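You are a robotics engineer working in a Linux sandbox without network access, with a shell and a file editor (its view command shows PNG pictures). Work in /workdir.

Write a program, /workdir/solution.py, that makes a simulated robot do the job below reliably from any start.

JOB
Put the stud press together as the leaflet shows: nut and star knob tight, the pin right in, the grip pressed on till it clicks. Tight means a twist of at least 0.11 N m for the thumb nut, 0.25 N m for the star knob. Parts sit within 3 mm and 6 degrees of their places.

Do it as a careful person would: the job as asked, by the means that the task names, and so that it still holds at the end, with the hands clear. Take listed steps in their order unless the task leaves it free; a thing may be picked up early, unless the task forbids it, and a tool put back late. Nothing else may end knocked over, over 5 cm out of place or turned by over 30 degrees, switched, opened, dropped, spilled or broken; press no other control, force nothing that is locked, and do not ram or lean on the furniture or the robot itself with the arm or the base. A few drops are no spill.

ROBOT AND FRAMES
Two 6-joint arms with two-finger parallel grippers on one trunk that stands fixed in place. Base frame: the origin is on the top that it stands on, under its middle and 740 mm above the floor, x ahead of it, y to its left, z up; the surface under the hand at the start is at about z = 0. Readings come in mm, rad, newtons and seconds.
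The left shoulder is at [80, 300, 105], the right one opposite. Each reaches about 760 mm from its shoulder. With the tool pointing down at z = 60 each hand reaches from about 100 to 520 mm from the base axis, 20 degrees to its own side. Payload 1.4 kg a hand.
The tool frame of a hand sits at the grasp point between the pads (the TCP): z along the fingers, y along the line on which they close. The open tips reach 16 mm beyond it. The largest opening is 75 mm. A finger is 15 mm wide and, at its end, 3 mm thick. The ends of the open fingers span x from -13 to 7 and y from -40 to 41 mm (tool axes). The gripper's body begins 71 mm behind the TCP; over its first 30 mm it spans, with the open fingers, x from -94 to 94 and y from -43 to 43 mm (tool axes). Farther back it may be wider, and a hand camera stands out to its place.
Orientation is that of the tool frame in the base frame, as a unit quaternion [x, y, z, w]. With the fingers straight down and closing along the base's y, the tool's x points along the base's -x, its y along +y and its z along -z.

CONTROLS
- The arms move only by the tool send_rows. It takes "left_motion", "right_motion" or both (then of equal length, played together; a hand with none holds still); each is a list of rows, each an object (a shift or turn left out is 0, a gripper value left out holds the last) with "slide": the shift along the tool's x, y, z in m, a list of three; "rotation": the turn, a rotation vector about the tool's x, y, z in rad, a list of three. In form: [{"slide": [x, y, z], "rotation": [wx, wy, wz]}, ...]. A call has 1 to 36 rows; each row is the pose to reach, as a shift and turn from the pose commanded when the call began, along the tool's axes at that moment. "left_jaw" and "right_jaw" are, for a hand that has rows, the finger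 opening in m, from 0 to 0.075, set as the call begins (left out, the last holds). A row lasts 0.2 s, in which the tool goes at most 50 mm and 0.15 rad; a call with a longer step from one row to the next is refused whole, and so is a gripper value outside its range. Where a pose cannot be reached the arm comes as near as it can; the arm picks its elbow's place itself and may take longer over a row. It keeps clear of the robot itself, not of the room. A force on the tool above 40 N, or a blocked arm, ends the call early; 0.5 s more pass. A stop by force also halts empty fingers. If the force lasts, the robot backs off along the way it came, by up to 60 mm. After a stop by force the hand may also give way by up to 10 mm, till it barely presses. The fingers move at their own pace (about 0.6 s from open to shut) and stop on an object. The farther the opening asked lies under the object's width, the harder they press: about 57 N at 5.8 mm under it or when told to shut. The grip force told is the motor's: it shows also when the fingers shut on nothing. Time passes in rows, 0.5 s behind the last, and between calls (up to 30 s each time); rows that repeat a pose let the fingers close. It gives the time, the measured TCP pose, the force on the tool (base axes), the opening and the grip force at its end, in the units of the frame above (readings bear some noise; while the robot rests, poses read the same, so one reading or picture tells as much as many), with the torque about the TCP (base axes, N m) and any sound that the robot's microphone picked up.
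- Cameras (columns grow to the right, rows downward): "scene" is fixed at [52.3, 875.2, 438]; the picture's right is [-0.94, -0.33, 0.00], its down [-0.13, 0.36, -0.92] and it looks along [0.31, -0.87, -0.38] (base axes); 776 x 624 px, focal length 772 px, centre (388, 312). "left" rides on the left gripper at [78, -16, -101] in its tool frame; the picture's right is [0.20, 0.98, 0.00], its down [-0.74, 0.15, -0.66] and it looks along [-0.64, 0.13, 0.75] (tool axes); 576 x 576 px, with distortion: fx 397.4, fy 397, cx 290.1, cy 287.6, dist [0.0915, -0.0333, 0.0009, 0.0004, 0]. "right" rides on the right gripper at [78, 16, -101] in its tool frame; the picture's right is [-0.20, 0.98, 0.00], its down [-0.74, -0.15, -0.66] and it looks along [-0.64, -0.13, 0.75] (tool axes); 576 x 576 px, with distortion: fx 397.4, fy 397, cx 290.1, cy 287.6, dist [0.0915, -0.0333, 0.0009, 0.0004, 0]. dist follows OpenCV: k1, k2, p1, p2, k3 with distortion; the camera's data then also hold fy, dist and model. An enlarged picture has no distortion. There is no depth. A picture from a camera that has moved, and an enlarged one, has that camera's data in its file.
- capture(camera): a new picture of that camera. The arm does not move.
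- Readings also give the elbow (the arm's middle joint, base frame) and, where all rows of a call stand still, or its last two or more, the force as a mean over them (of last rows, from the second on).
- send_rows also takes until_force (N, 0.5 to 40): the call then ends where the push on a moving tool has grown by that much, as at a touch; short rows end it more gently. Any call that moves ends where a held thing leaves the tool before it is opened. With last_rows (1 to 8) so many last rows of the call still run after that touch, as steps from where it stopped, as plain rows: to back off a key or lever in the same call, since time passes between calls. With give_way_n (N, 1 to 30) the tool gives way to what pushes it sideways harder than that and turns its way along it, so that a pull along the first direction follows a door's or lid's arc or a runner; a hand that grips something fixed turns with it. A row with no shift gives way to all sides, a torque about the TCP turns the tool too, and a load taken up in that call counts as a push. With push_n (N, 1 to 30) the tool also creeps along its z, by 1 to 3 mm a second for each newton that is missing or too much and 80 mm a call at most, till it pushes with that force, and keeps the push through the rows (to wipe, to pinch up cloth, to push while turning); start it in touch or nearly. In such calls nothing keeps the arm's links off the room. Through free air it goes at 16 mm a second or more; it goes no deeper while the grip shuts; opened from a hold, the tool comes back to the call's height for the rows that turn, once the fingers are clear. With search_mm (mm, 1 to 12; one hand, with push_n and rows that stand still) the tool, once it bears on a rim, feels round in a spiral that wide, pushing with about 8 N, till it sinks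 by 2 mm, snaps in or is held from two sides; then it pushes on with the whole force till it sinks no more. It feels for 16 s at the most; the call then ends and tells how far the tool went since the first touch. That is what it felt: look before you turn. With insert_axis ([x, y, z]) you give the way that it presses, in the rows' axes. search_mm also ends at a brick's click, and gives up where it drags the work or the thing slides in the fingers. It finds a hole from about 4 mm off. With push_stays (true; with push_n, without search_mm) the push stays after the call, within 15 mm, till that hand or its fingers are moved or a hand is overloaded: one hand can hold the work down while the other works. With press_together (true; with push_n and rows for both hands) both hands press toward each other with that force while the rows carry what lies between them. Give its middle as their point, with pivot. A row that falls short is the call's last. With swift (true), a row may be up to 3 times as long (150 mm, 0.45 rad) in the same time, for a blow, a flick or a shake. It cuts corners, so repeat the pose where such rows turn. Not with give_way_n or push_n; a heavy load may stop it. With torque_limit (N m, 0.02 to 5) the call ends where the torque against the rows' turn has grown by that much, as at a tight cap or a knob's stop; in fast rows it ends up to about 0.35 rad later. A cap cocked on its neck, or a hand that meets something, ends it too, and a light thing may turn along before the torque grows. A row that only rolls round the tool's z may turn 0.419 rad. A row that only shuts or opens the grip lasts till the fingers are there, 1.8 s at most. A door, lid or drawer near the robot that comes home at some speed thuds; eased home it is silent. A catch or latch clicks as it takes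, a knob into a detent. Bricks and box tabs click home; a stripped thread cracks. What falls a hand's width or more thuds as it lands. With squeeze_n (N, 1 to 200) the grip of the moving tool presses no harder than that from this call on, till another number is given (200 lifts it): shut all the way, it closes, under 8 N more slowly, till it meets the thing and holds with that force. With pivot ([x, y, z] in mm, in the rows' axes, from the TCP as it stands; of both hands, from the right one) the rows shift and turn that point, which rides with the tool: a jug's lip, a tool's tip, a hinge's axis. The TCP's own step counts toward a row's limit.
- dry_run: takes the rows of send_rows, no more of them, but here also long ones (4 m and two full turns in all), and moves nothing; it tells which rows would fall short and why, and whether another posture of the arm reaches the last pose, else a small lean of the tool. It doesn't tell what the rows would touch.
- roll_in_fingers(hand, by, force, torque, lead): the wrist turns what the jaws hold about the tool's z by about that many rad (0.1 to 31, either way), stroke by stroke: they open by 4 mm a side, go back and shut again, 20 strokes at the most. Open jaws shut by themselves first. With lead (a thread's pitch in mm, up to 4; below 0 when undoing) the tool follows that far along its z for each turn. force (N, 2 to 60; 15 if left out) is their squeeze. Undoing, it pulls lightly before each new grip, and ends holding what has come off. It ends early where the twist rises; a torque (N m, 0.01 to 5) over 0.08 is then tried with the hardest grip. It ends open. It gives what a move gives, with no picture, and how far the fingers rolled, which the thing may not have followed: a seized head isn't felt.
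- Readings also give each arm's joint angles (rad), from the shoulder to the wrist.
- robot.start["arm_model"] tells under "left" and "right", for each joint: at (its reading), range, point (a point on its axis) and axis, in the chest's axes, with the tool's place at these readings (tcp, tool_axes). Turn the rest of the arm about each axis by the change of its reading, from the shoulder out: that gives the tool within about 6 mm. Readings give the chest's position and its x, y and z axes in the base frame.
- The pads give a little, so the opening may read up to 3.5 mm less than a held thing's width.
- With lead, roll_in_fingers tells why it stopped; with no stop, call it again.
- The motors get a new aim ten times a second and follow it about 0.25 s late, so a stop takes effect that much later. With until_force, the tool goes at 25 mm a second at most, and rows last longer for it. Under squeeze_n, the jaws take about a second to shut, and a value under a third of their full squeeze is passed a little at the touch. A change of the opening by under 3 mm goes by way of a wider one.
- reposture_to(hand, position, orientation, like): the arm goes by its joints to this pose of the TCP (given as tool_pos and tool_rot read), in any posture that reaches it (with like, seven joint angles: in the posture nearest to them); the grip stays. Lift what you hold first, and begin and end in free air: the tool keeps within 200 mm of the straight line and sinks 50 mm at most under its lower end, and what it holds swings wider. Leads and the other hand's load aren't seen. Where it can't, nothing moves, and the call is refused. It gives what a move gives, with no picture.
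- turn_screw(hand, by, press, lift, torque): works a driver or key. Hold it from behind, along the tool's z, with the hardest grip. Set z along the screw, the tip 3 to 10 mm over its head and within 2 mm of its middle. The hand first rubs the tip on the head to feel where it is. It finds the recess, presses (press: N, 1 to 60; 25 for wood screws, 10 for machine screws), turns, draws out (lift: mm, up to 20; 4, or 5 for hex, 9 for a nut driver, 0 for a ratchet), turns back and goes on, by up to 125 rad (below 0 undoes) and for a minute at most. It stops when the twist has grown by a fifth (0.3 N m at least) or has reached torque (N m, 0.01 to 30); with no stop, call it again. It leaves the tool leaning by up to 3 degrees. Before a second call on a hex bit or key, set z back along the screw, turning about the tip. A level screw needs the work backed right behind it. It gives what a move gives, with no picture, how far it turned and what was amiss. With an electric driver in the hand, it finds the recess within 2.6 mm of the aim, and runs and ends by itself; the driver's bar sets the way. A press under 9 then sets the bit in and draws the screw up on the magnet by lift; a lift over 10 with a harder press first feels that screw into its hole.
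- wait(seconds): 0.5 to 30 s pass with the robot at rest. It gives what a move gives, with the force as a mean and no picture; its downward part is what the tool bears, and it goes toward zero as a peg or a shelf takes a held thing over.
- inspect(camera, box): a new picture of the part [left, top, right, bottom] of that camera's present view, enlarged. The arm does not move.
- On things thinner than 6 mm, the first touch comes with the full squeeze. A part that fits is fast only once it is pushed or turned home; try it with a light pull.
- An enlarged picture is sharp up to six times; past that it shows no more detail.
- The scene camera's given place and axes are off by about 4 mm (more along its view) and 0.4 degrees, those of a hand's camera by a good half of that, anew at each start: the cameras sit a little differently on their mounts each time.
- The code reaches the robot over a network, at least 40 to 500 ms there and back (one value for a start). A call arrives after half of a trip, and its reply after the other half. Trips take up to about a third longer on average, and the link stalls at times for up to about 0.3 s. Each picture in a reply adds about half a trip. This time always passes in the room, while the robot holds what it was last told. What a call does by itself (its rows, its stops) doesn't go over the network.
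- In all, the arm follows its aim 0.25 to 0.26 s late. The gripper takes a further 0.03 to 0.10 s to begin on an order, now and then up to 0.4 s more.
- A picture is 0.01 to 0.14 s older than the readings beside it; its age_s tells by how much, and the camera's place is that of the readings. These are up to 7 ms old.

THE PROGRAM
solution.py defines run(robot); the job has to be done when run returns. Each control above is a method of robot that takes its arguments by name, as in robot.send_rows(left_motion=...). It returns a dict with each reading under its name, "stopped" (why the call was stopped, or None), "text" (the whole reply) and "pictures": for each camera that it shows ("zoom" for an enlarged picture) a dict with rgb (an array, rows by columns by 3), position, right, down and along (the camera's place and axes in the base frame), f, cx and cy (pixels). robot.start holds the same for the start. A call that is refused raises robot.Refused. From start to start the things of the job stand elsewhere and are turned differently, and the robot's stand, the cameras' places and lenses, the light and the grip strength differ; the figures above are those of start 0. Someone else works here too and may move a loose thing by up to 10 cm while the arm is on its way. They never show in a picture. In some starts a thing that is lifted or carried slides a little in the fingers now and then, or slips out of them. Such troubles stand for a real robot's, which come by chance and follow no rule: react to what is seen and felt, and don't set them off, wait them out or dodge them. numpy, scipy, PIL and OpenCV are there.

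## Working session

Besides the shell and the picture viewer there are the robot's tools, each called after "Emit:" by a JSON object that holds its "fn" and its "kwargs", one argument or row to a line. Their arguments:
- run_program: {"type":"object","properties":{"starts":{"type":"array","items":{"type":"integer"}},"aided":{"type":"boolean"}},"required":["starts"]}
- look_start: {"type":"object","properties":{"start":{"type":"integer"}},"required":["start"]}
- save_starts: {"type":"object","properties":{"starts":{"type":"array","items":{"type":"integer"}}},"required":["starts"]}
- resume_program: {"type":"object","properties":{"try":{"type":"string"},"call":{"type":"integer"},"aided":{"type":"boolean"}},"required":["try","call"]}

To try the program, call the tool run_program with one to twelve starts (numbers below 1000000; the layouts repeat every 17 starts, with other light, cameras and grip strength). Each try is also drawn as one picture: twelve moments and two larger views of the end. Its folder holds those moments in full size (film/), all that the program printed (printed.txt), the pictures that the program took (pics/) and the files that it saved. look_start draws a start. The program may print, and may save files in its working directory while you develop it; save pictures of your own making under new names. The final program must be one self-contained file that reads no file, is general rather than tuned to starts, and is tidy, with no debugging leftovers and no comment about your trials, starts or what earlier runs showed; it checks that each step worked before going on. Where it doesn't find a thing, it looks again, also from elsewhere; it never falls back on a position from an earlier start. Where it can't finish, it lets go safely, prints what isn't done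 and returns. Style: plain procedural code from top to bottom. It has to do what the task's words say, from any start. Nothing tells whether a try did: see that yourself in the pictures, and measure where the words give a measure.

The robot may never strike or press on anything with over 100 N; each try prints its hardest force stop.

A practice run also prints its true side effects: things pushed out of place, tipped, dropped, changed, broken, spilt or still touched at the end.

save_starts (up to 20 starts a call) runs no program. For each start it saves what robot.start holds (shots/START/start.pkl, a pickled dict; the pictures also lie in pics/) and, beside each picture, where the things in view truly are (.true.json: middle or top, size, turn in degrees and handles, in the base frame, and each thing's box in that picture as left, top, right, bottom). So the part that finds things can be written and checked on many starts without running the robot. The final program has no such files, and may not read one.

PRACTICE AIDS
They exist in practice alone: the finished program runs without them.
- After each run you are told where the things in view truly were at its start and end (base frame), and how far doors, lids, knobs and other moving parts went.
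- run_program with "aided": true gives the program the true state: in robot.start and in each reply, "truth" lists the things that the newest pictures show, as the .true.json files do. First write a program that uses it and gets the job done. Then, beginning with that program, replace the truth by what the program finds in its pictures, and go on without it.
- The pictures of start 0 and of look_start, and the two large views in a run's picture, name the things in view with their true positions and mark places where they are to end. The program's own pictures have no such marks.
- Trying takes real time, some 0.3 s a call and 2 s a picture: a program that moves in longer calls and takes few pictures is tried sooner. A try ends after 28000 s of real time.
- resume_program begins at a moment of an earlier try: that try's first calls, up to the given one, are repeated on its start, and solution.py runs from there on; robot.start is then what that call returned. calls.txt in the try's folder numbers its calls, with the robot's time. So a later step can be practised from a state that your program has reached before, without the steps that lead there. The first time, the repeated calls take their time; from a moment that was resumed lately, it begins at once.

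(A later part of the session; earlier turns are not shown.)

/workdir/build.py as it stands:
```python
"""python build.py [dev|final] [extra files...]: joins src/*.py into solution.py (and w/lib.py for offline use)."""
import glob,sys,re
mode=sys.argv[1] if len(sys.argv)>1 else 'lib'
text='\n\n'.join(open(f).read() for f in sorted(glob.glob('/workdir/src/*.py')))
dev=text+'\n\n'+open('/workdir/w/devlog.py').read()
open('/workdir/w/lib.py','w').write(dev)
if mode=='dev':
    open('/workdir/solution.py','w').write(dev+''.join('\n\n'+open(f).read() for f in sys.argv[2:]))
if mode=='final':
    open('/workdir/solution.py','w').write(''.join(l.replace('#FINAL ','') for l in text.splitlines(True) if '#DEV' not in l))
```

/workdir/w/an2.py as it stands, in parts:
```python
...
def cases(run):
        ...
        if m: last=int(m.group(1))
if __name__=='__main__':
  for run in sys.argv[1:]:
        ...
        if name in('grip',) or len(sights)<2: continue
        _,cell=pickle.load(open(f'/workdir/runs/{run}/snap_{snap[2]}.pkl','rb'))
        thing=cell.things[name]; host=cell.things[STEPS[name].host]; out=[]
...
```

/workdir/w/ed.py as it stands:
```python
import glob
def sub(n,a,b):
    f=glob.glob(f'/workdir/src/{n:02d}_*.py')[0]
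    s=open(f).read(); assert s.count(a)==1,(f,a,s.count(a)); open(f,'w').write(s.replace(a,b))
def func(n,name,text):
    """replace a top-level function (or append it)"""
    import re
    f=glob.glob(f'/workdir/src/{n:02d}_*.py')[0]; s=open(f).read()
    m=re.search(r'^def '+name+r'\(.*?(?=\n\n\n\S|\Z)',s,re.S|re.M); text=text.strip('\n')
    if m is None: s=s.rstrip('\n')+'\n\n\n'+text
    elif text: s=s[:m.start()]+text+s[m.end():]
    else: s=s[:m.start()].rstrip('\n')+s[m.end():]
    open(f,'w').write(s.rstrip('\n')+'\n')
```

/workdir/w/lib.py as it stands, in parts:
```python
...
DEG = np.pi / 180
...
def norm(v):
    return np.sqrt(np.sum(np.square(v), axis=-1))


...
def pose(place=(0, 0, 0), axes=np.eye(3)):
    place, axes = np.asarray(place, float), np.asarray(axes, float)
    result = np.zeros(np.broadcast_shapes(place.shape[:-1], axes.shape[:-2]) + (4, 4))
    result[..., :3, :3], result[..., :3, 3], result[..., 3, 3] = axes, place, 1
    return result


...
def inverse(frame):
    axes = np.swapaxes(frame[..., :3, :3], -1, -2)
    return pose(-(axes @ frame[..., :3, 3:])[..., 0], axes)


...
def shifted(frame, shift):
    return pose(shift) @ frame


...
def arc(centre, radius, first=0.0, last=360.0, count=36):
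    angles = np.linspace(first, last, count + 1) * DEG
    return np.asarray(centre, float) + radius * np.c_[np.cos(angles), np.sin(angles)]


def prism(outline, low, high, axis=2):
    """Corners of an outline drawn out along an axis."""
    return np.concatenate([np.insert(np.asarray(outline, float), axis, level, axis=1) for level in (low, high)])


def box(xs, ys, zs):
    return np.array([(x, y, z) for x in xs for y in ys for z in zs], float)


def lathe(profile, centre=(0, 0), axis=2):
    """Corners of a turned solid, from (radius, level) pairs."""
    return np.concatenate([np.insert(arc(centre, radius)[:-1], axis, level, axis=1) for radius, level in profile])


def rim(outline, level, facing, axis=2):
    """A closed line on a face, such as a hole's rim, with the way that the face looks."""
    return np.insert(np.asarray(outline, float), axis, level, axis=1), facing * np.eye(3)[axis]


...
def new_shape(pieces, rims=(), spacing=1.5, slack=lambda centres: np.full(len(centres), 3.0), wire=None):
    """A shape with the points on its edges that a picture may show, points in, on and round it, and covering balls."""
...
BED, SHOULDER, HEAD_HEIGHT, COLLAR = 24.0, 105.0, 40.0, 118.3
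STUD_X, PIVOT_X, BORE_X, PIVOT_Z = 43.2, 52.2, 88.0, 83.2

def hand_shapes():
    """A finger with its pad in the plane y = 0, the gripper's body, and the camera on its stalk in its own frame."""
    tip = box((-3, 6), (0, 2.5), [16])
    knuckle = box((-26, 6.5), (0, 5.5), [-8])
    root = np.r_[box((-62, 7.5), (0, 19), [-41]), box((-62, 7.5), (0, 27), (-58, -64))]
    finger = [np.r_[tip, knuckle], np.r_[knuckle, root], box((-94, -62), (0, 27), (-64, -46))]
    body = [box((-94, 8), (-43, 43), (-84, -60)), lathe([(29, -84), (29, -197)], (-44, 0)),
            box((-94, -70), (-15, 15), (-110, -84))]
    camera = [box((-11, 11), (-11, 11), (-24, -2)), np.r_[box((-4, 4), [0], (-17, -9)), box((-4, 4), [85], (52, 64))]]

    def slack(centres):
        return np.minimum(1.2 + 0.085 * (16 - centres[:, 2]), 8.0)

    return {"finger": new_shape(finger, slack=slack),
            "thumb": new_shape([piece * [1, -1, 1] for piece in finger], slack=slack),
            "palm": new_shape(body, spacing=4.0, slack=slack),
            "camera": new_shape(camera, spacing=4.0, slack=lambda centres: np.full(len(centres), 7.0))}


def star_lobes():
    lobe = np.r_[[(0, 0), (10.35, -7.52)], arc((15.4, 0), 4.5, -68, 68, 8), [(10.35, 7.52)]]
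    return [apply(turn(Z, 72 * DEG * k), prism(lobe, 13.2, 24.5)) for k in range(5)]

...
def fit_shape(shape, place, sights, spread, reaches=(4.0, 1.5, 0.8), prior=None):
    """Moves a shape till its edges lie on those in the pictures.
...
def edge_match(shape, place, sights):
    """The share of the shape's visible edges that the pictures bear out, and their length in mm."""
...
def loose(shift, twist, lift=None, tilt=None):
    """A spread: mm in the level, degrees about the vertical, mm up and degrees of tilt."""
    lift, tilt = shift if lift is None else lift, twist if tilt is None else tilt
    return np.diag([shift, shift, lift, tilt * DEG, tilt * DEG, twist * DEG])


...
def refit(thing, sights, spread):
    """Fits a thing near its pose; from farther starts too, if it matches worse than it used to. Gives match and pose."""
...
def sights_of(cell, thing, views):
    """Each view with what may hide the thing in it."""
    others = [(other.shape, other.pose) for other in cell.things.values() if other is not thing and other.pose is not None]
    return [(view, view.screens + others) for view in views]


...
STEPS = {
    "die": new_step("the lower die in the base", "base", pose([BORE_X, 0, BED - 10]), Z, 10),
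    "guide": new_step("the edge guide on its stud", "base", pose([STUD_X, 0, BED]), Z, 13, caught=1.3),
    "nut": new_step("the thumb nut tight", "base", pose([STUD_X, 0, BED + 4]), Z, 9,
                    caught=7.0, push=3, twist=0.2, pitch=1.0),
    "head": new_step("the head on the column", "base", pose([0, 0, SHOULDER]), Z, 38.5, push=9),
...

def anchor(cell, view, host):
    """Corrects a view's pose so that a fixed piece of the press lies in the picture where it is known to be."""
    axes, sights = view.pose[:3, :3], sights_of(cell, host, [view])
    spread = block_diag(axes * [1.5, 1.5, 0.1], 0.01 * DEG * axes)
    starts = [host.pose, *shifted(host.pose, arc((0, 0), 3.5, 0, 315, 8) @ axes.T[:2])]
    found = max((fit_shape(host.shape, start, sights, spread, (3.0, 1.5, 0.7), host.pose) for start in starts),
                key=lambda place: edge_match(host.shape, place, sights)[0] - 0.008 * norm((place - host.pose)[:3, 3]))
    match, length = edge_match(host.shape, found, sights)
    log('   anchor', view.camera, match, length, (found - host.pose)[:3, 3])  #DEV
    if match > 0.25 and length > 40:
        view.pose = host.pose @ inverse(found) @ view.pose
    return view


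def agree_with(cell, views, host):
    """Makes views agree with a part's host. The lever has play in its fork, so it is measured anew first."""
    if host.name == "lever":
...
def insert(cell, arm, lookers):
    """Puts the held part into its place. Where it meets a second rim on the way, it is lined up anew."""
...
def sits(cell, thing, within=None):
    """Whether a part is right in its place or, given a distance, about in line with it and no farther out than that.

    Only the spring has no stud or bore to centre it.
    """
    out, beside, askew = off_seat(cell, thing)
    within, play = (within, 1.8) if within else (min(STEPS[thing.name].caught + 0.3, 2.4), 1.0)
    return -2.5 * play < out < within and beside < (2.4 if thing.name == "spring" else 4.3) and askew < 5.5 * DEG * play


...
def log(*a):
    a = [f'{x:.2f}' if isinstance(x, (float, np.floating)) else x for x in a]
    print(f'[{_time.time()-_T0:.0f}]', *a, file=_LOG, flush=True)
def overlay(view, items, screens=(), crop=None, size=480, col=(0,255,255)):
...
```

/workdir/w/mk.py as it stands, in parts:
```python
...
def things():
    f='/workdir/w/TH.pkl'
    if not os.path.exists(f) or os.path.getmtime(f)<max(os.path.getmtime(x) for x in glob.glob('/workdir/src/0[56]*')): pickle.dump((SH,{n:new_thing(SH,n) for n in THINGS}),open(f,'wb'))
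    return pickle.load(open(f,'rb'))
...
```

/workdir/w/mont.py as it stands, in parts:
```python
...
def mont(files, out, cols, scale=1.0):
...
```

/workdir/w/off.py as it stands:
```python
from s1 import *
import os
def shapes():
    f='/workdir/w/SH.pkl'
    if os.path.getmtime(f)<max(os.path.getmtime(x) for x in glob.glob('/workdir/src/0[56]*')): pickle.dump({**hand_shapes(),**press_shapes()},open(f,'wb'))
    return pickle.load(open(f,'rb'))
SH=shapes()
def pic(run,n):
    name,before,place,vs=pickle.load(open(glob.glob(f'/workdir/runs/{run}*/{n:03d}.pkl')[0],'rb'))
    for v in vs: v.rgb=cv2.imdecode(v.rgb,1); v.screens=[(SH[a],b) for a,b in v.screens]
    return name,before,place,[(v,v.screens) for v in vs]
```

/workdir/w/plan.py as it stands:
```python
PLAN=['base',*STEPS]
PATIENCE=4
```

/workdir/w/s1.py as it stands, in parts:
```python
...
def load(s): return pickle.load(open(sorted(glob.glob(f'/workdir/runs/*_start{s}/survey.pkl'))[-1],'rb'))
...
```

```bash
cd /workdir/w && cat > an4.py <<'EOF'
from an2 import *
lib.covering_balls=lambda *a:None; lib.skin=lambda *a:None
HS=[SH[h] for h in('finger','thumb','palm','camera')]
D=[]
for run in sorted(os.path.basename(r) for r in glob.glob('/workdir/runs/02[25]_start*')):
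    done=set()
    for snap,n in cases(run):
        if snap[1] not in('guide','nut') or snap[1] in done: continue
        done.add(snap[1])
        name,before,place,sights=pic(run,n)
        _,cell=pickle.load(open(f'/workdir/runs/{run}/snap_{snap[2]}.pkl','rb'))
        cell.things[name].pose=place
        for v,s in sights:
            sc=[x for x in s if any(x[0] is h for h in HS)]+[(SH[t.name],t.pose) for t in cell.things.values() if t.pose is not None and t.name not in('base','die')]
            D.append([run,n,v,sc,cell.things['base'].pose,cell.things['base'].pose])
print(len(D))
P=dict(top=23.3,foot=24.,cfoot=24.3,cx=16.3,cy=15.7,r0=27.5,r1=57.,ry0=13.7,ry1=15.7,rz=26.,sx=43.2,br=12.,fr=30.2,fx=94.,dz=14.,dx=88.)
def make(p):
    p=Record(**p)
    bed = np.r_[arc((-28, 28), p.br, 87, 180, 8), arc((-28, -28), p.br, 180, 273, 8), arc((p.fx, -3.1), p.fr, -87, 0, 9), arc((p.fx, 3.1), p.fr, 0, 87, 9)]
    return new_shape([prism(bed, 0, p.top), box((-p.cx, p.cx), (-p.cy, p.cy), (p.cfoot, 103.8)),
             lathe([(2.9, p.foot), (2.9, 36.2), (2.1, 37)], (p.sx, 0)),
             box((p.r0, p.r1), (p.ry0, p.ry1), (p.foot, p.rz)), box((p.r0, p.r1), (-p.ry0, -p.ry1), (p.foot, p.rz)),
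             lathe([(10, 10+p.dz), (10, 20.9+p.dz), (8.8, 22+p.dz)],(p.dx,0))],[rim(arc((p.dx, 0), 6.5), 22+p.dz, 1)],2.5)
def score(p,store=False):
    sh=make(p); ms=[];ds=[]
    for d in D:
        run,n,v,sc,prior,start=d; axes=v.pose[:3,:3]
        spread = block_diag(axes * [1.5, 1.5, 1.0], 0.1*DEG * axes)
        starts=[start]+(list(shifted(prior, arc((0, 0), 3.5, 0, 315, 7) @ axes.T[:2])) if store else [])
        m,f=max(((edge_match(sh,f,[(v,sc)])[0],f) for f in (fit_shape(sh,s,[(v,sc)],spread,(3,1.5,.7) if store else (.8,),prior) for s in starts)),key=lambda x:x[0])
        if store: d[5]=f
        ms.append(m); ds.append(((f-prior)[:3,3]@axes))
    if store: print('depth',np.mean(ds,0),np.std(ds,0))
    return np.mean(ms)
if __name__=='__main__':
    t=time.time(); print(score(P,True),time.time()-t); best=score(P); print(best,time.time()-t)
    for step in (0.5,0.25):
        for k in P:
            for sg in (1,-1):
                moved=False
                while (s:=score({**P,k:P[k]+sg*step}))>best+0.0003: best=s; P[k]+=sg*step; moved=True
                if moved: break
        print(best,P,flush=True); score(P,True); best=score(P)
EOF
timeout 570 python3 an4.py
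```

```text
64
depth [ 0.03 -0.25  0.24] [0.51 0.85 1.53]
0.7559462243830346 20.43229365348816
0.7551311472873732 21.55448317527771
0.7880582808563517 {'top': 23.3, 'foot': 24.5, 'cfoot': 24.8, 'cx': 15.8, 'cy': 15.7, 'r0': 28.0, 'r1': 56.5, 'ry0': 13.7, 'ry1': 16.7, 'rz': 26.5, 'sx': 43.2, 'br': 11.0, 'fr': 30.2, 'fx': 94.0, 'dz': 14.0, 'dx': 88.0}
depth [-0.15 -0.32  0.14] [0.55 0.84 1.44]
0.7962975961464933 {'top': 23.3, 'foot': 24.25, 'cfoot': 24.8, 'cx': 15.8, 'cy': 15.45, 'r0': 28.0, 'r1': 56.5, 'ry0': 13.7, 'ry1': 16.7, 'rz': 26.5, 'sx': 42.95, 'br': 11.25, 'fr': 30.2, 'fx': 94.0, 'dz': 14.25, 'dx': 88.0}
depth [-0.15 -0.34  0.35] [0.54 0.78 1.36]
```

```bash
cd /workdir && cp -r src w/src_bak5 && cat > /tmp/e.py <<'EOF'
import sys; sys.path.insert(0,'/workdir/w')
from ed import *
sub(6,'''    return {
        "base": new_shape(
            [prism(bed, 0, 23.3), box((-16.3, 16.3), (-15.7, 15.7), (23.3, 103.8)),
             box((-9.8, 9.8), (-9.8, 9.8), (103.8, 143.2)), lathe([(3.9, 143.2), (3.9, 153.8), (2.9, 154.8)]),
             lathe([(2.9, 23.3), (2.9, 36.2), (2.1, 37)], (STUD_X, 0)),
             box((-60, -40), (-11.8, 11.8), (0, 6.2)), box((122, 143.8), (-11.8, 11.8), (0, 6.2)),
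             box((28, 57), (13.7, 15.7), (23.3, 25.9)), box((28, 57), (-15.7, -13.7), (23.3, 25.9))],
            [rim(arc((BORE_X, 0), 5.5), 23.4, 1)], 2.5),
''','''    base = [prism(bed, 0, 23.3), box((-15.8, 15.8), (-15.5, 15.5), (24.8, 103.8)),
            box((-9.8, 9.8), (-9.8, 9.8), (103.8, 143.2)), lathe([(3.9, 143.2), (3.9, 153.8), (2.9, 154.8)]),
            lathe([(2.9, 24.2), (2.9, 36.2), (2.1, 37)], (STUD_X, 0)),
            box((-60, -40), (-11.8, 11.8), (0, 6.2)), box((122, 143.8), (-11.8, 11.8), (0, 6.2)),
            box((28, 56.5), (13.7, 16.7), (24.2, 26.5)), box((28, 56.5), (-16.7, -13.7), (24.2, 26.5))]
    return {
        "base": new_shape(base, [rim(arc((BORE_X, 0), 5.5), 23.8, 1)], 2.5),
        "base with its die": new_shape([*base, lathe([(10, 24.2), (10, 45.1), (8.8, 46.2)], (BORE_X, 0))],
                                       [rim(arc((BORE_X, 0), 6.5), 46.2, 1)], 2.5),
''')
sub(6,'43.2, 52.2, 88.0, 83.2','43.0, 52.2, 88.0, 83.2')
func(13,'anchor','''def anchor(cell, view, host):
    """Corrects a view's pose so that a fixed piece of the press lies in the picture where it is known to be."""
    axes, shape, die = view.pose[:3, :3], host.shape, cell.things["die"]
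    sights = sights_of(cell, host, [view])
    if host.name == "base" and die.fitted:
        shape, sights = cell.shapes["base with its die"], [(view, [screen for screen in sights[0][1] if screen[0] is not die.shape])]
    spread = block_diag(axes * [1.5, 1.5, DEPTH], 0.01 * DEG * axes)
    starts = [host.pose, *shifted(host.pose, arc((0, 0), 3.5, 0, 315, 8) @ axes.T[:2])]
    found = max((fit_shape(shape, start, sights, spread, (3.0, 1.5, 0.7), host.pose) for start in starts),
                key=lambda place: edge_match(shape, place, sights)[0] - 0.008 * norm((place - host.pose)[:3, 3]))
    match, length = edge_match(shape, found, sights)
    log('   anchor', view.camera, match, length, (found - host.pose)[:3, 3])  #DEV
    if match > 0.25 and length > 40:
        view.pose = host.pose @ inverse(found) @ view.pose
    return view
''')
sub(13,'''    return -2.5 * play < out < within and beside < (2.4 if thing.name == "spring" else 4.3) and askew < 5.5 * DEG * play
''','''    leeway = 4.3 if thing.name != "spring" else 3.3 if thing.fitted else 2.4
    return -2.5 * play < out < within and beside < leeway and askew < 5.5 * DEG * play
''')
EOF
python3 /tmp/e.py && python3 build.py lib && cd w && python3 -c "import off" && cat > an5.py <<'EOF'
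from an2 import *
HS=[SH[h] for h in('finger','thumb','palm','camera')]
R=[]
for run in sorted(os.path.basename(r) for r in glob.glob(f'/workdir/runs/{sys.argv[1]}_start*')):
    for snap,n in cases(run):
        if snap[1] not in('die','guide','nut','head'): continue
        name,before,place,sights=pic(run,n)
        if len(sights)<2: continue
        _,cell=pickle.load(open(f'/workdir/runs/{run}/snap_{snap[2]}.pkl','rb'))
        cell.shapes=SH
        for t in cell.things.values(): t.shape=SH[t.name]
        thing=cell.things[name]; host=cell.things[STEPS[name].host]; out=[]; row=[]
        for v,s in sights: v.screens=[x for x in s if any(x[0] is h for h in HS)]
        m0=edge_match(thing.shape,place,sights)[0]
        for lib.DEPTH in (0.1,0.3,1.0):
            thing.pose=place
            ss=sights_of(cell,thing,[anchor(cell,copy.copy(v),host) for v,s in sights])
            m,p=refit(thing,ss,loose(2,0.7)); row.append(m)
            out.append(f'{m:.2f} {(p-place)[:3,3].round(1)}'.ljust(24))
        R.append([name,m0,*row])
        if max(row)-min(*row,m0)>0.05: print(run[-2:],f'{name:6s} {m0:.2f}',' | '.join(out),flush=True)
for n in('die','guide','nut','head'): print(n,np.mean([r[1:] for r in R if r[0]==n],0).round(3)*100)
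EOF
(timeout 560 python3 an5.py 022 > a1.txt 2>&1 &) ; timeout 560 python3 an5.py 025 > a2.txt 2>&1; sleep 10; cat a1.txt a2.txt
```

```text
61 guide  0.75 0.83 [-0.5  0.2  0.6]    | 0.85 [-0.6  0.1  0.7]    | 0.86 [-0.6  0.2  0.9]   
63 guide  0.73 0.79 [0.1 0.7 0.5]       | 0.78 [0.1 0.7 0.5]       | 0.80 [0.  0.7 0.6]      
64 guide  0.59 0.84 [-0.3  1.2  0.3]    | 0.86 [-0.3  1.   0.3]    | 0.84 [-0.2  1.   0.2]   
64 guide  0.76 0.85 [-0.3  1.3  0.4]    | 0.77 [-0.4  1.9  0.5]    | 0.77 [-0.5  1.8  0.6]   
64 nut    0.80 0.85 [-0.3  0.9  0.7]    | 0.86 [-0.3  0.9  0.6]    | 0.86 [-0.2  1.   0.5]   
65 guide  0.62 0.82 [0.2 0.6 1.8]       | 0.81 [0.4 0.4 1.7]       | 0.81 [0.5 0.3 1.6]      
67 guide  0.77 0.84 [ 0.2  0.6 -0.2]    | 0.86 [0.2 0.5 0. ]       | 0.86 [0.2 0.5 0.1]      
68 guide  0.84 0.89 [0.  0.8 0.3]       | 0.90 [0.1 0.8 0.6]       | 0.90 [0.  0.8 0.7]      
68 nut    0.83 0.91 [-0.7  1.   1.4]    | 0.90 [-0.7  0.9  1.4]    | 0.83 [-0.5  1.   1. ]   
die [86.4 86.7 87.4 87.5]
guide [74.8 83.7 83.5 83.6]
nut [84.9 83.6 83.4 82. ]
head [76.3 76.3 76.3 76.3]
71 guide  0.69 0.80 [-1.3  0.1  1.6]    | 0.80 [-1.2  0.   1.6]    | 0.79 [-1.1  0.   1.5]   
71 head   0.85 0.81 [-0.2 -0.4  1.4]    | 0.79 [-0.2 -0.4  1.6]    | 0.75 [-0.2 -0.5  1.9]   
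72 nut    0.75 0.79 [ 0.7 -0.   0.1]    | 0.83 [ 0.8 -0.5  0.2]    | 0.76 [ 1.  -0.2 -0. ]   
73 guide  0.75 0.81 [-0.6  0.4  0.6]    | 0.82 [-0.6  0.5  0.6]    | 0.82 [-0.6  0.5  0.6]   
73 head   0.78 0.77 [ 0. -0. -0.]       | 0.77 [ 0.  -0.  -0.1]    | 0.64 [-0.1 -0.2 -1.8]   
75 guide  0.70 0.75 [0.7 0.2 0.6]       | 0.89 [ 4.1 -1.3 -0.8]    | 0.90 [ 4.3 -1.3 -0.9]   
75 guide  0.73 0.82 [ 2.9 -0.2 -0.3]    | 0.88 [ 5.8 -0.6 -1.3]    | 0.88 [ 4.5 -0.6 -0.8]   
75 nut    0.84 0.63 [-1.   0.4 -0.2]    | 0.64 [-1.   0.4 -0.1]    | 0.71 [-0.3  0.2 -0.1]   
75 head   0.80 0.75 [-0.3 -0.1 -0.9]    | 0.80 [-0.   0.  -0.2]    | 0.80 [-0.5 -0.  -0.1]   
76 die    0.72 0.80 [0.  0.4 0.1]       | 0.84 [0.1 0.3 0.1]       | 0.85 [0.1 0.2 0.1]      
76 guide  0.66 0.84 [0.3 0.7 0.3]       | 0.85 [0.2 0.8 0.2]       | 0.85 [0.1 0.8 0.1]      
die [84.8 85.  85.9 86.1]
guide [76.9 81.7 84.7 84.6]
nut [80.  76.9 77.2 77.2]
head [77.9 76.4 76.8 74.9]
```

```bash
cd /workdir/w && cat > an6.py <<'EOF'
from an2 import *
lib.log=print
HS=[SH[h] for h in('finger','thumb','palm','camera')]
lib.DEPTH=0.3; ims=[]
for run,part in (('025_start75','nut'),('022_start68','nut')):
    snap,n=[c for c in cases(run) if c[0][1]==part][0]
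    name,before,place,sights=pic(run,n)
    _,cell=pickle.load(open(f'/workdir/runs/{run}/snap_{snap[2]}.pkl','rb'))
    cell.shapes=SH
    for t in cell.things.values(): t.shape=SH[t.name]
    thing=cell.things[name]; host=cell.things[STEPS[name].host]
    for v,s in sights: v.screens=[x for x in s if any(x[0] is h for h in HS)]
    thing.pose=place
    ss=sights_of(cell,thing,[anchor(cell,copy.copy(v),host) for v,s in sights])
    m,p=refit(thing,ss,loose(2,0.7)); print(m)
    ims+=[overlay(v,[(SH['base with its die'],host.pose),(thing.shape,p)],v.screens+[(SH['guide'],cell.things['guide'].pose)],size=576) for v,s in ss]
mont(ims,'m.png',2)
EOF
python3 an6.py; cd ..; X='settle\|anchor' W=130 w/L 022_start68 'SNAP hover nut' 'TROUBLE' | head -50
```

```text
   anchor right 0.5031118180576943 412.20165983924085 [0.2  1.06 0.27]
   anchor left 0.6789343434560973 475.2412148917463 [ 1.33 -0.39 -0.73]
0.6646743634376626
   anchor left 0.6831220532690772 423.8886153475288 [-0.18 -0.1  -0.88]
   anchor right 0.5223803444410362 330.27620327112027 [ 0.13 -1.49 -0.84]
0.8999782940840096
[413] SNAP hover nut call 207 t 466.90 cpu 67.79
[418] grasp nut 2 match 0.81 [-1.7 0.16 0.32 -0.12 -1.5 0.01] gap 19.60
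[418] line [-1.77 1.43 -1.34 0.81 0.88 0.13]
[423] grasp nut 2 match 0.83 [-0.2 -0.55 -0.15 -0.22 0.24 0.01] gap 19.60
[423] line [0.3 1.11 0.82 -0.1 0.25 -0.06]
[428] grasp nut 2 match 0.87 [1.98 0.56 -0.85 0.22 2.32 -0.] gap 19.60
[428] line [1.15 -1.97 -0.5 -1.95 -1.17 0.03]
[433] grasp nut 2 match 0.84 [-1.48 -0.15 0.86 -0.19 -2. 0.01] gap 19.60
[433] line [-0.78 1.77 1.15 1.71 0.92 0.12]
[437] grasp nut 2 match 0.81 [-0.05 0.64 -0.12 -0.24 -0.34 0.] gap 19.60
[437] line [-0.06 -0.08 0.44 0.21 0.57 0.1]
[439] feed 0 7.07 [-0.28 0.83 7.07 -0.12 0.03 -0.08] [0.8 -0.61 2.62]
[443] feed 0 6.94 [-0.7 0.26 6.94 0.22 -0.31 -0.42] [0.9 -0.47 2.22]
[444] strokes -68.00 8.00
[446] turn 0 6.73 twist 0.02 [0.64 -0.56 4.64] 19.60 57.20 [-0.01 0.9 0.93 0.07 1.09 0.41]
[448] TROUBLE the nut is not on its thread
[883] SNAP hover nut call 538 t 1145.80 cpu 122.74
[888] grasp nut 2 match 0.91 [-0.96 0.52 -0.79 -0.07 2.79 0.09] gap 19.20
[888] line [-0.09 1.74 -2.96 2.62 0.31 0.1]
[893] grasp nut 2 match 0.91 [0.16 0.15 0.17 -0.09 -0.02 0.15] gap 19.20
[893] line [-0.94 -0.81 0.09 0. -0.06 -0.03]
[898] grasp nut 2 match 0.91 [-0.17 0.03 0.04 -0.06 0.08 0.09] gap 19.20
[899] line [-0.11 -0.09 -0.61 -0.02 0.23 -0.03]
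[901] feed 0 5.97 [-0.29 0.46 5.97 0.14 0.53 0.16] [-0.13 -1.36 2.73]
[901] strokes -24.00 8.00
[904] turn 0 5.88 twist 0.03 [0.21 -0.6 3.27] 19.20 56.70 [0.16 1.09 0.92 3.7 1.03 -0.15]
[910] turn 1 5.80 twist 0.05 [1.55 0.94 3.05] 19.60 26.50 [0.1 0.93 0.82 4.2 0.93 0.17]
[916] turn 2 5.71 twist 0.00 [0.82 0.87 3.47] 19.80 27.00 [0.15 0.83 1.11 3.54 1.08 0.11]
[921] turn 3 5.62 twist 0.08 [2.04 1.63 3.74] 19.80 27.50 [0.06 0.74 0.87 4.4 0.98 0.09]
[927] turn 4 5.53 twist 0.02 [1.8 1.52 2.94] 19.80 27.20 [0.15 0.82 1.13 3.63 1.02 0.11]
[933] turn 5 5.44 twist 0.04 [1.71 1.47 3.08] 19.80 26.70 [0.16 0.68 1.26 3.63 1.21 0.39]
[938] turn 6 5.35 twist 0.05 [2.58 2.92 1.83] 19.80 26.80 [0.05 0.44 1.3 3.8 0.85 0.13]
[943] turn 7 5.26 twist 0.01 [1.85 1.81 3.3] 19.80 27.20 [0.28 0.74 0.99 4.06 1.39 -0.09]
[948] turn 8 5.17 twist 0.03 [0.91 0.02 3.97] 19.80 26.60 [-0. 0.88 0.92 3.89 0.63 -0.12]
[953] turn 9 5.08 twist -0.01 [1.67 1.17 2.87] 19.80 27.00 [0.01 0.77 1.34 3.44 0.73 -0.02]
[959] turn 10 5.00 twist -0.00 [1.37 0.52 4.31] 19.90 27.00 [0.03 0.82 0.93 4.08 0.65 -0.07]
[964] turn 11 4.91 twist -0.01 [0.21 -0.08 3.37] 19.90 26.40 [0.22 0.66 0.88 4.35 1.26 -0.01]
[969] turn 12 4.82 twist 0.06 [1.41 1.07 2.84] 19.90 27.40 [0.19 0.61 1.07 3.89 1.14 0.27]
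[973] turn 13 4.73 twist 0.02 [0.78 0.65 3.92] 19.90 27.40 [0.16 0.64 1.04 4.23 1.2 -0.04]
[978] turn 14 4.64 twist 0.01 [2.1 1.96 2.65] 19.90 27.90 [0.11 0.6 1.19 3.79 0.99 0.09]
[983] turn 15 4.55 twist 0.09 [1.77 1.64 3.19] 20.10 26.90 [0.21 0.49 1.08 4.18 1.33 0.38]
[989] turn 16 4.46 twist 0.04 [1.32 0.62 3.75] 20.10 27.70 [0.07 0.56 1.19 3.69 0.92 0.14]
[995] turn 17 4.37 twist 0.07 [1.94 1.36 0.47] 19.80 27.30 [0.28 -0.29 0.19 0.6 0.98 0.46]
[1001] turn 18 4.28 twist 0.04 [1.78 0.92 0.82] 19.80 27.80 [0.08 -0.3 0.36 0.28 0.41 0.39]
[1007] turn 19 4.20 twist 0.09 [2.4 2.59 -0.11] 19.60 27.60 [0.05 -0.49 0.12 1.04 0.29 0.12]
[1014] turn 20 4.11 twist 0.04 [1.82 1.46 -1.04] 19.60 26.40 [0.02 -0.4 -0.2 1.56 0.25 0.18]
[1019] turn 21 4.02 twist -0.02 [1.09 0.91 0.42] 19.60 27.30 [0.14 -0.47 0.33 0.65 0.54 0.39]
[1022] seated nut match 0.88 [3.99 0.59 1.29] [-0.19 0.56 3.98 1.26 -0.27 3.9]
[1027] turn 22 3.90 twist 0.05 [1.87 0.8 1.21] 19.80 27.90 [0.2 -0.14 -0.19 0.89 0.6 0.22]
[1031] turn 23 3.81 twist 0.02 [1.85 1.58 0.47] 19.80 27.00 [0.24 -0.41 -0.04 0.9 0.68 0.24]
```

View /workdir/w/m.png

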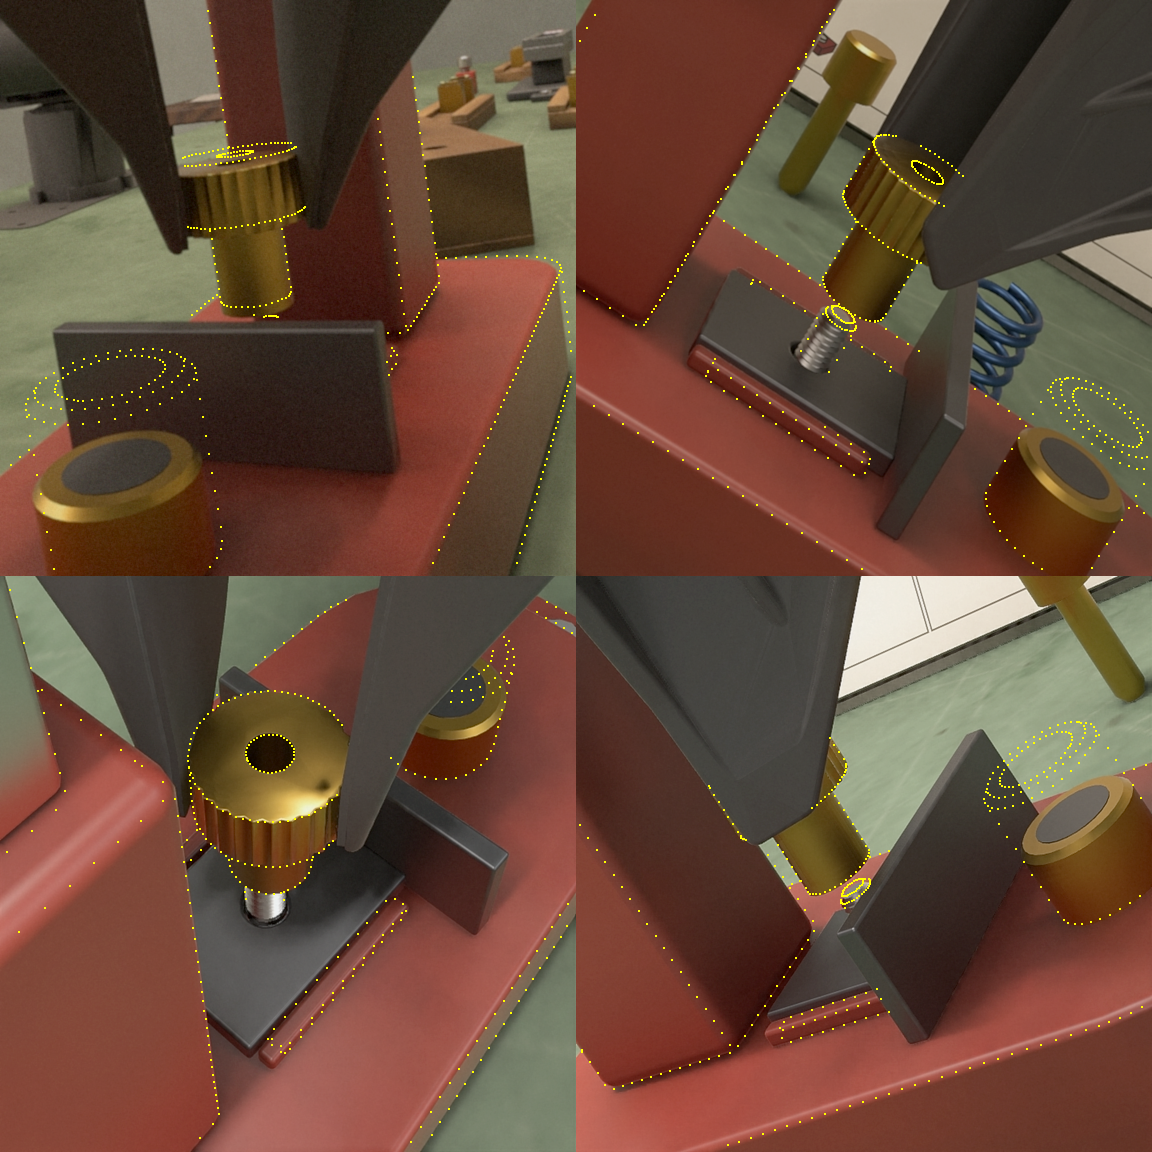

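```bash
cd /workdir && sed -i 's/(10, 45.1), (8.8, 46.2)/(10, 35.1), (8.8, 36.2)/; s/6.5), 46.2, 1)/6.5), 36.2, 1)/' src/06_parts.py && python3 build.py lib && cd w && python3 -c "import off" && (timeout 560 python3 an5.py 022 > a1.txt 2>&1 &) ; cd /workdir/w; timeout 560 python3 an5.py 025 > a2.txt 2>&1; sleep 10; cat a1.txt a2.txt
```

```text
61 guide  0.75 0.85 [-0.6  0.   0.7]    | 0.86 [-0.6  0.1  0.8]    | 0.86 [-0.6  0.1  0.8]   
63 guide  0.73 0.79 [0.1 0.7 0.5]       | 0.79 [0.1 0.7 0.5]       | 0.82 [0.1 0.5 0.7]      
64 guide  0.59 0.85 [-0.2  1.1  0.4]    | 0.85 [-0.2  1.1  0.3]    | 0.84 [-0.2  1.2  0.3]   
64 guide  0.76 0.85 [-0.3  1.3  0.5]    | 0.85 [-0.3  1.2  0.5]    | 0.84 [-0.2  1.2  0.4]   
64 nut    0.80 0.86 [-0.3  0.9  0.7]    | 0.86 [-0.3  0.9  0.6]    | 0.85 [-0.3  0.9  0.6]   
65 guide  0.62 0.82 [0.3 0.5 1.8]       | 0.81 [0.5 0.3 1.7]       | 0.81 [0.6 0.3 1.6]      
67 guide  0.77 0.83 [ 0.2  0.5 -0.1]    | 0.85 [0.2 0.5 0. ]       | 0.86 [0.2 0.5 0.1]      
67 nut    0.86 0.90 [ 0.6 -0.5  0.1]    | 0.82 [ 1.  -0.3 -0.1]    | 0.81 [ 1.  -0.2 -0.1]   
68 guide  0.84 0.90 [0.1 0.9 0.3]       | 0.90 [0.1 1.  0.5]       | 0.90 [0.1 1.  0.6]      
68 nut    0.83 0.90 [-0.7  1.   1.4]    | 0.91 [-0.7  1.   1.4]    | 0.91 [-0.6  0.9  1.3]   
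die [86.4 86.7 87.4 87.5]
guide [74.8 84.3 84.6 84.7]
nut [84.9 86.5 85.7 85.1]
head [76.3 76.3 76.3 76.3]
71 guide  0.69 0.79 [-1.2  0.   1.6]    | 0.79 [-1.1  0.   1.6]    | 0.78 [-1.   0.1  1.5]   
71 nut    0.72 0.75 [-0.   0.5  0.2]    | 0.79 [0.2 1.1 0.4]       | 0.78 [0.2 1.  0.5]      
71 head   0.85 0.81 [-0.2 -0.4  1.5]    | 0.79 [-0.2 -0.4  1.6]    | 0.75 [-0.2 -0.5  1.9]   
72 nut    0.75 0.76 [ 1.1 -0.1  0.2]    | 0.84 [ 0.8 -0.4  0.6]    | 0.84 [ 0.8 -0.5  0.7]   
73 guide  0.75 0.82 [-0.6  0.5  0.6]    | 0.82 [-0.7  0.5  0.6]    | 0.82 [-0.7  0.5  0.6]   
73 head   0.78 0.77 [ 0. -0. -0.]       | 0.77 [ 0.  -0.  -0.1]    | 0.64 [-0.1 -0.2 -1.8]   
75 guide  0.70 0.85 [ 4.9 -0.7 -0.9]    | 0.87 [ 4.9 -0.6 -0.8]    | 0.87 [ 4.9 -0.6 -0.8]   
75 guide  0.73 0.85 [ 5.5 -0.6 -1.3]    | 0.87 [ 6.  -0.6 -1.3]    | 0.88 [ 5.9 -0.6 -1.3]   
75 head   0.80 0.75 [-0.3 -0.1 -0.9]    | 0.80 [-0.   0.  -0.2]    | 0.80 [-0.5 -0.  -0.1]   
76 die    0.72 0.80 [0.  0.4 0.1]       | 0.84 [0.1 0.3 0.1]       | 0.85 [0.1 0.2 0.1]      
76 guide  0.66 0.84 [0.2 0.8 0.3]       | 0.85 [0.2 0.8 0.2]       | 0.84 [0.1 0.8 0.2]      
die [84.8 85.  85.9 86.1]
guide [76.9 83.4 84.2 84.1]
nut [80.  79.5 80.4 80.1]
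head [77.9 76.4 76.8 74.9]
```

```bash
cd /workdir && sed -i 's/\[1.5, 1.5, DEPTH\]/[1.5, 1.5, 0.3]/' src/13_assembling.py && python3 build.py dev w/plan.py && (cd w && timeout 500 python3 mock.py 4 2>&1 | tail -3)
```

```text
The press is put together.
LAYOUT 4 unfitted [] calls 501 pics 196 t 1654 cpu 108
```

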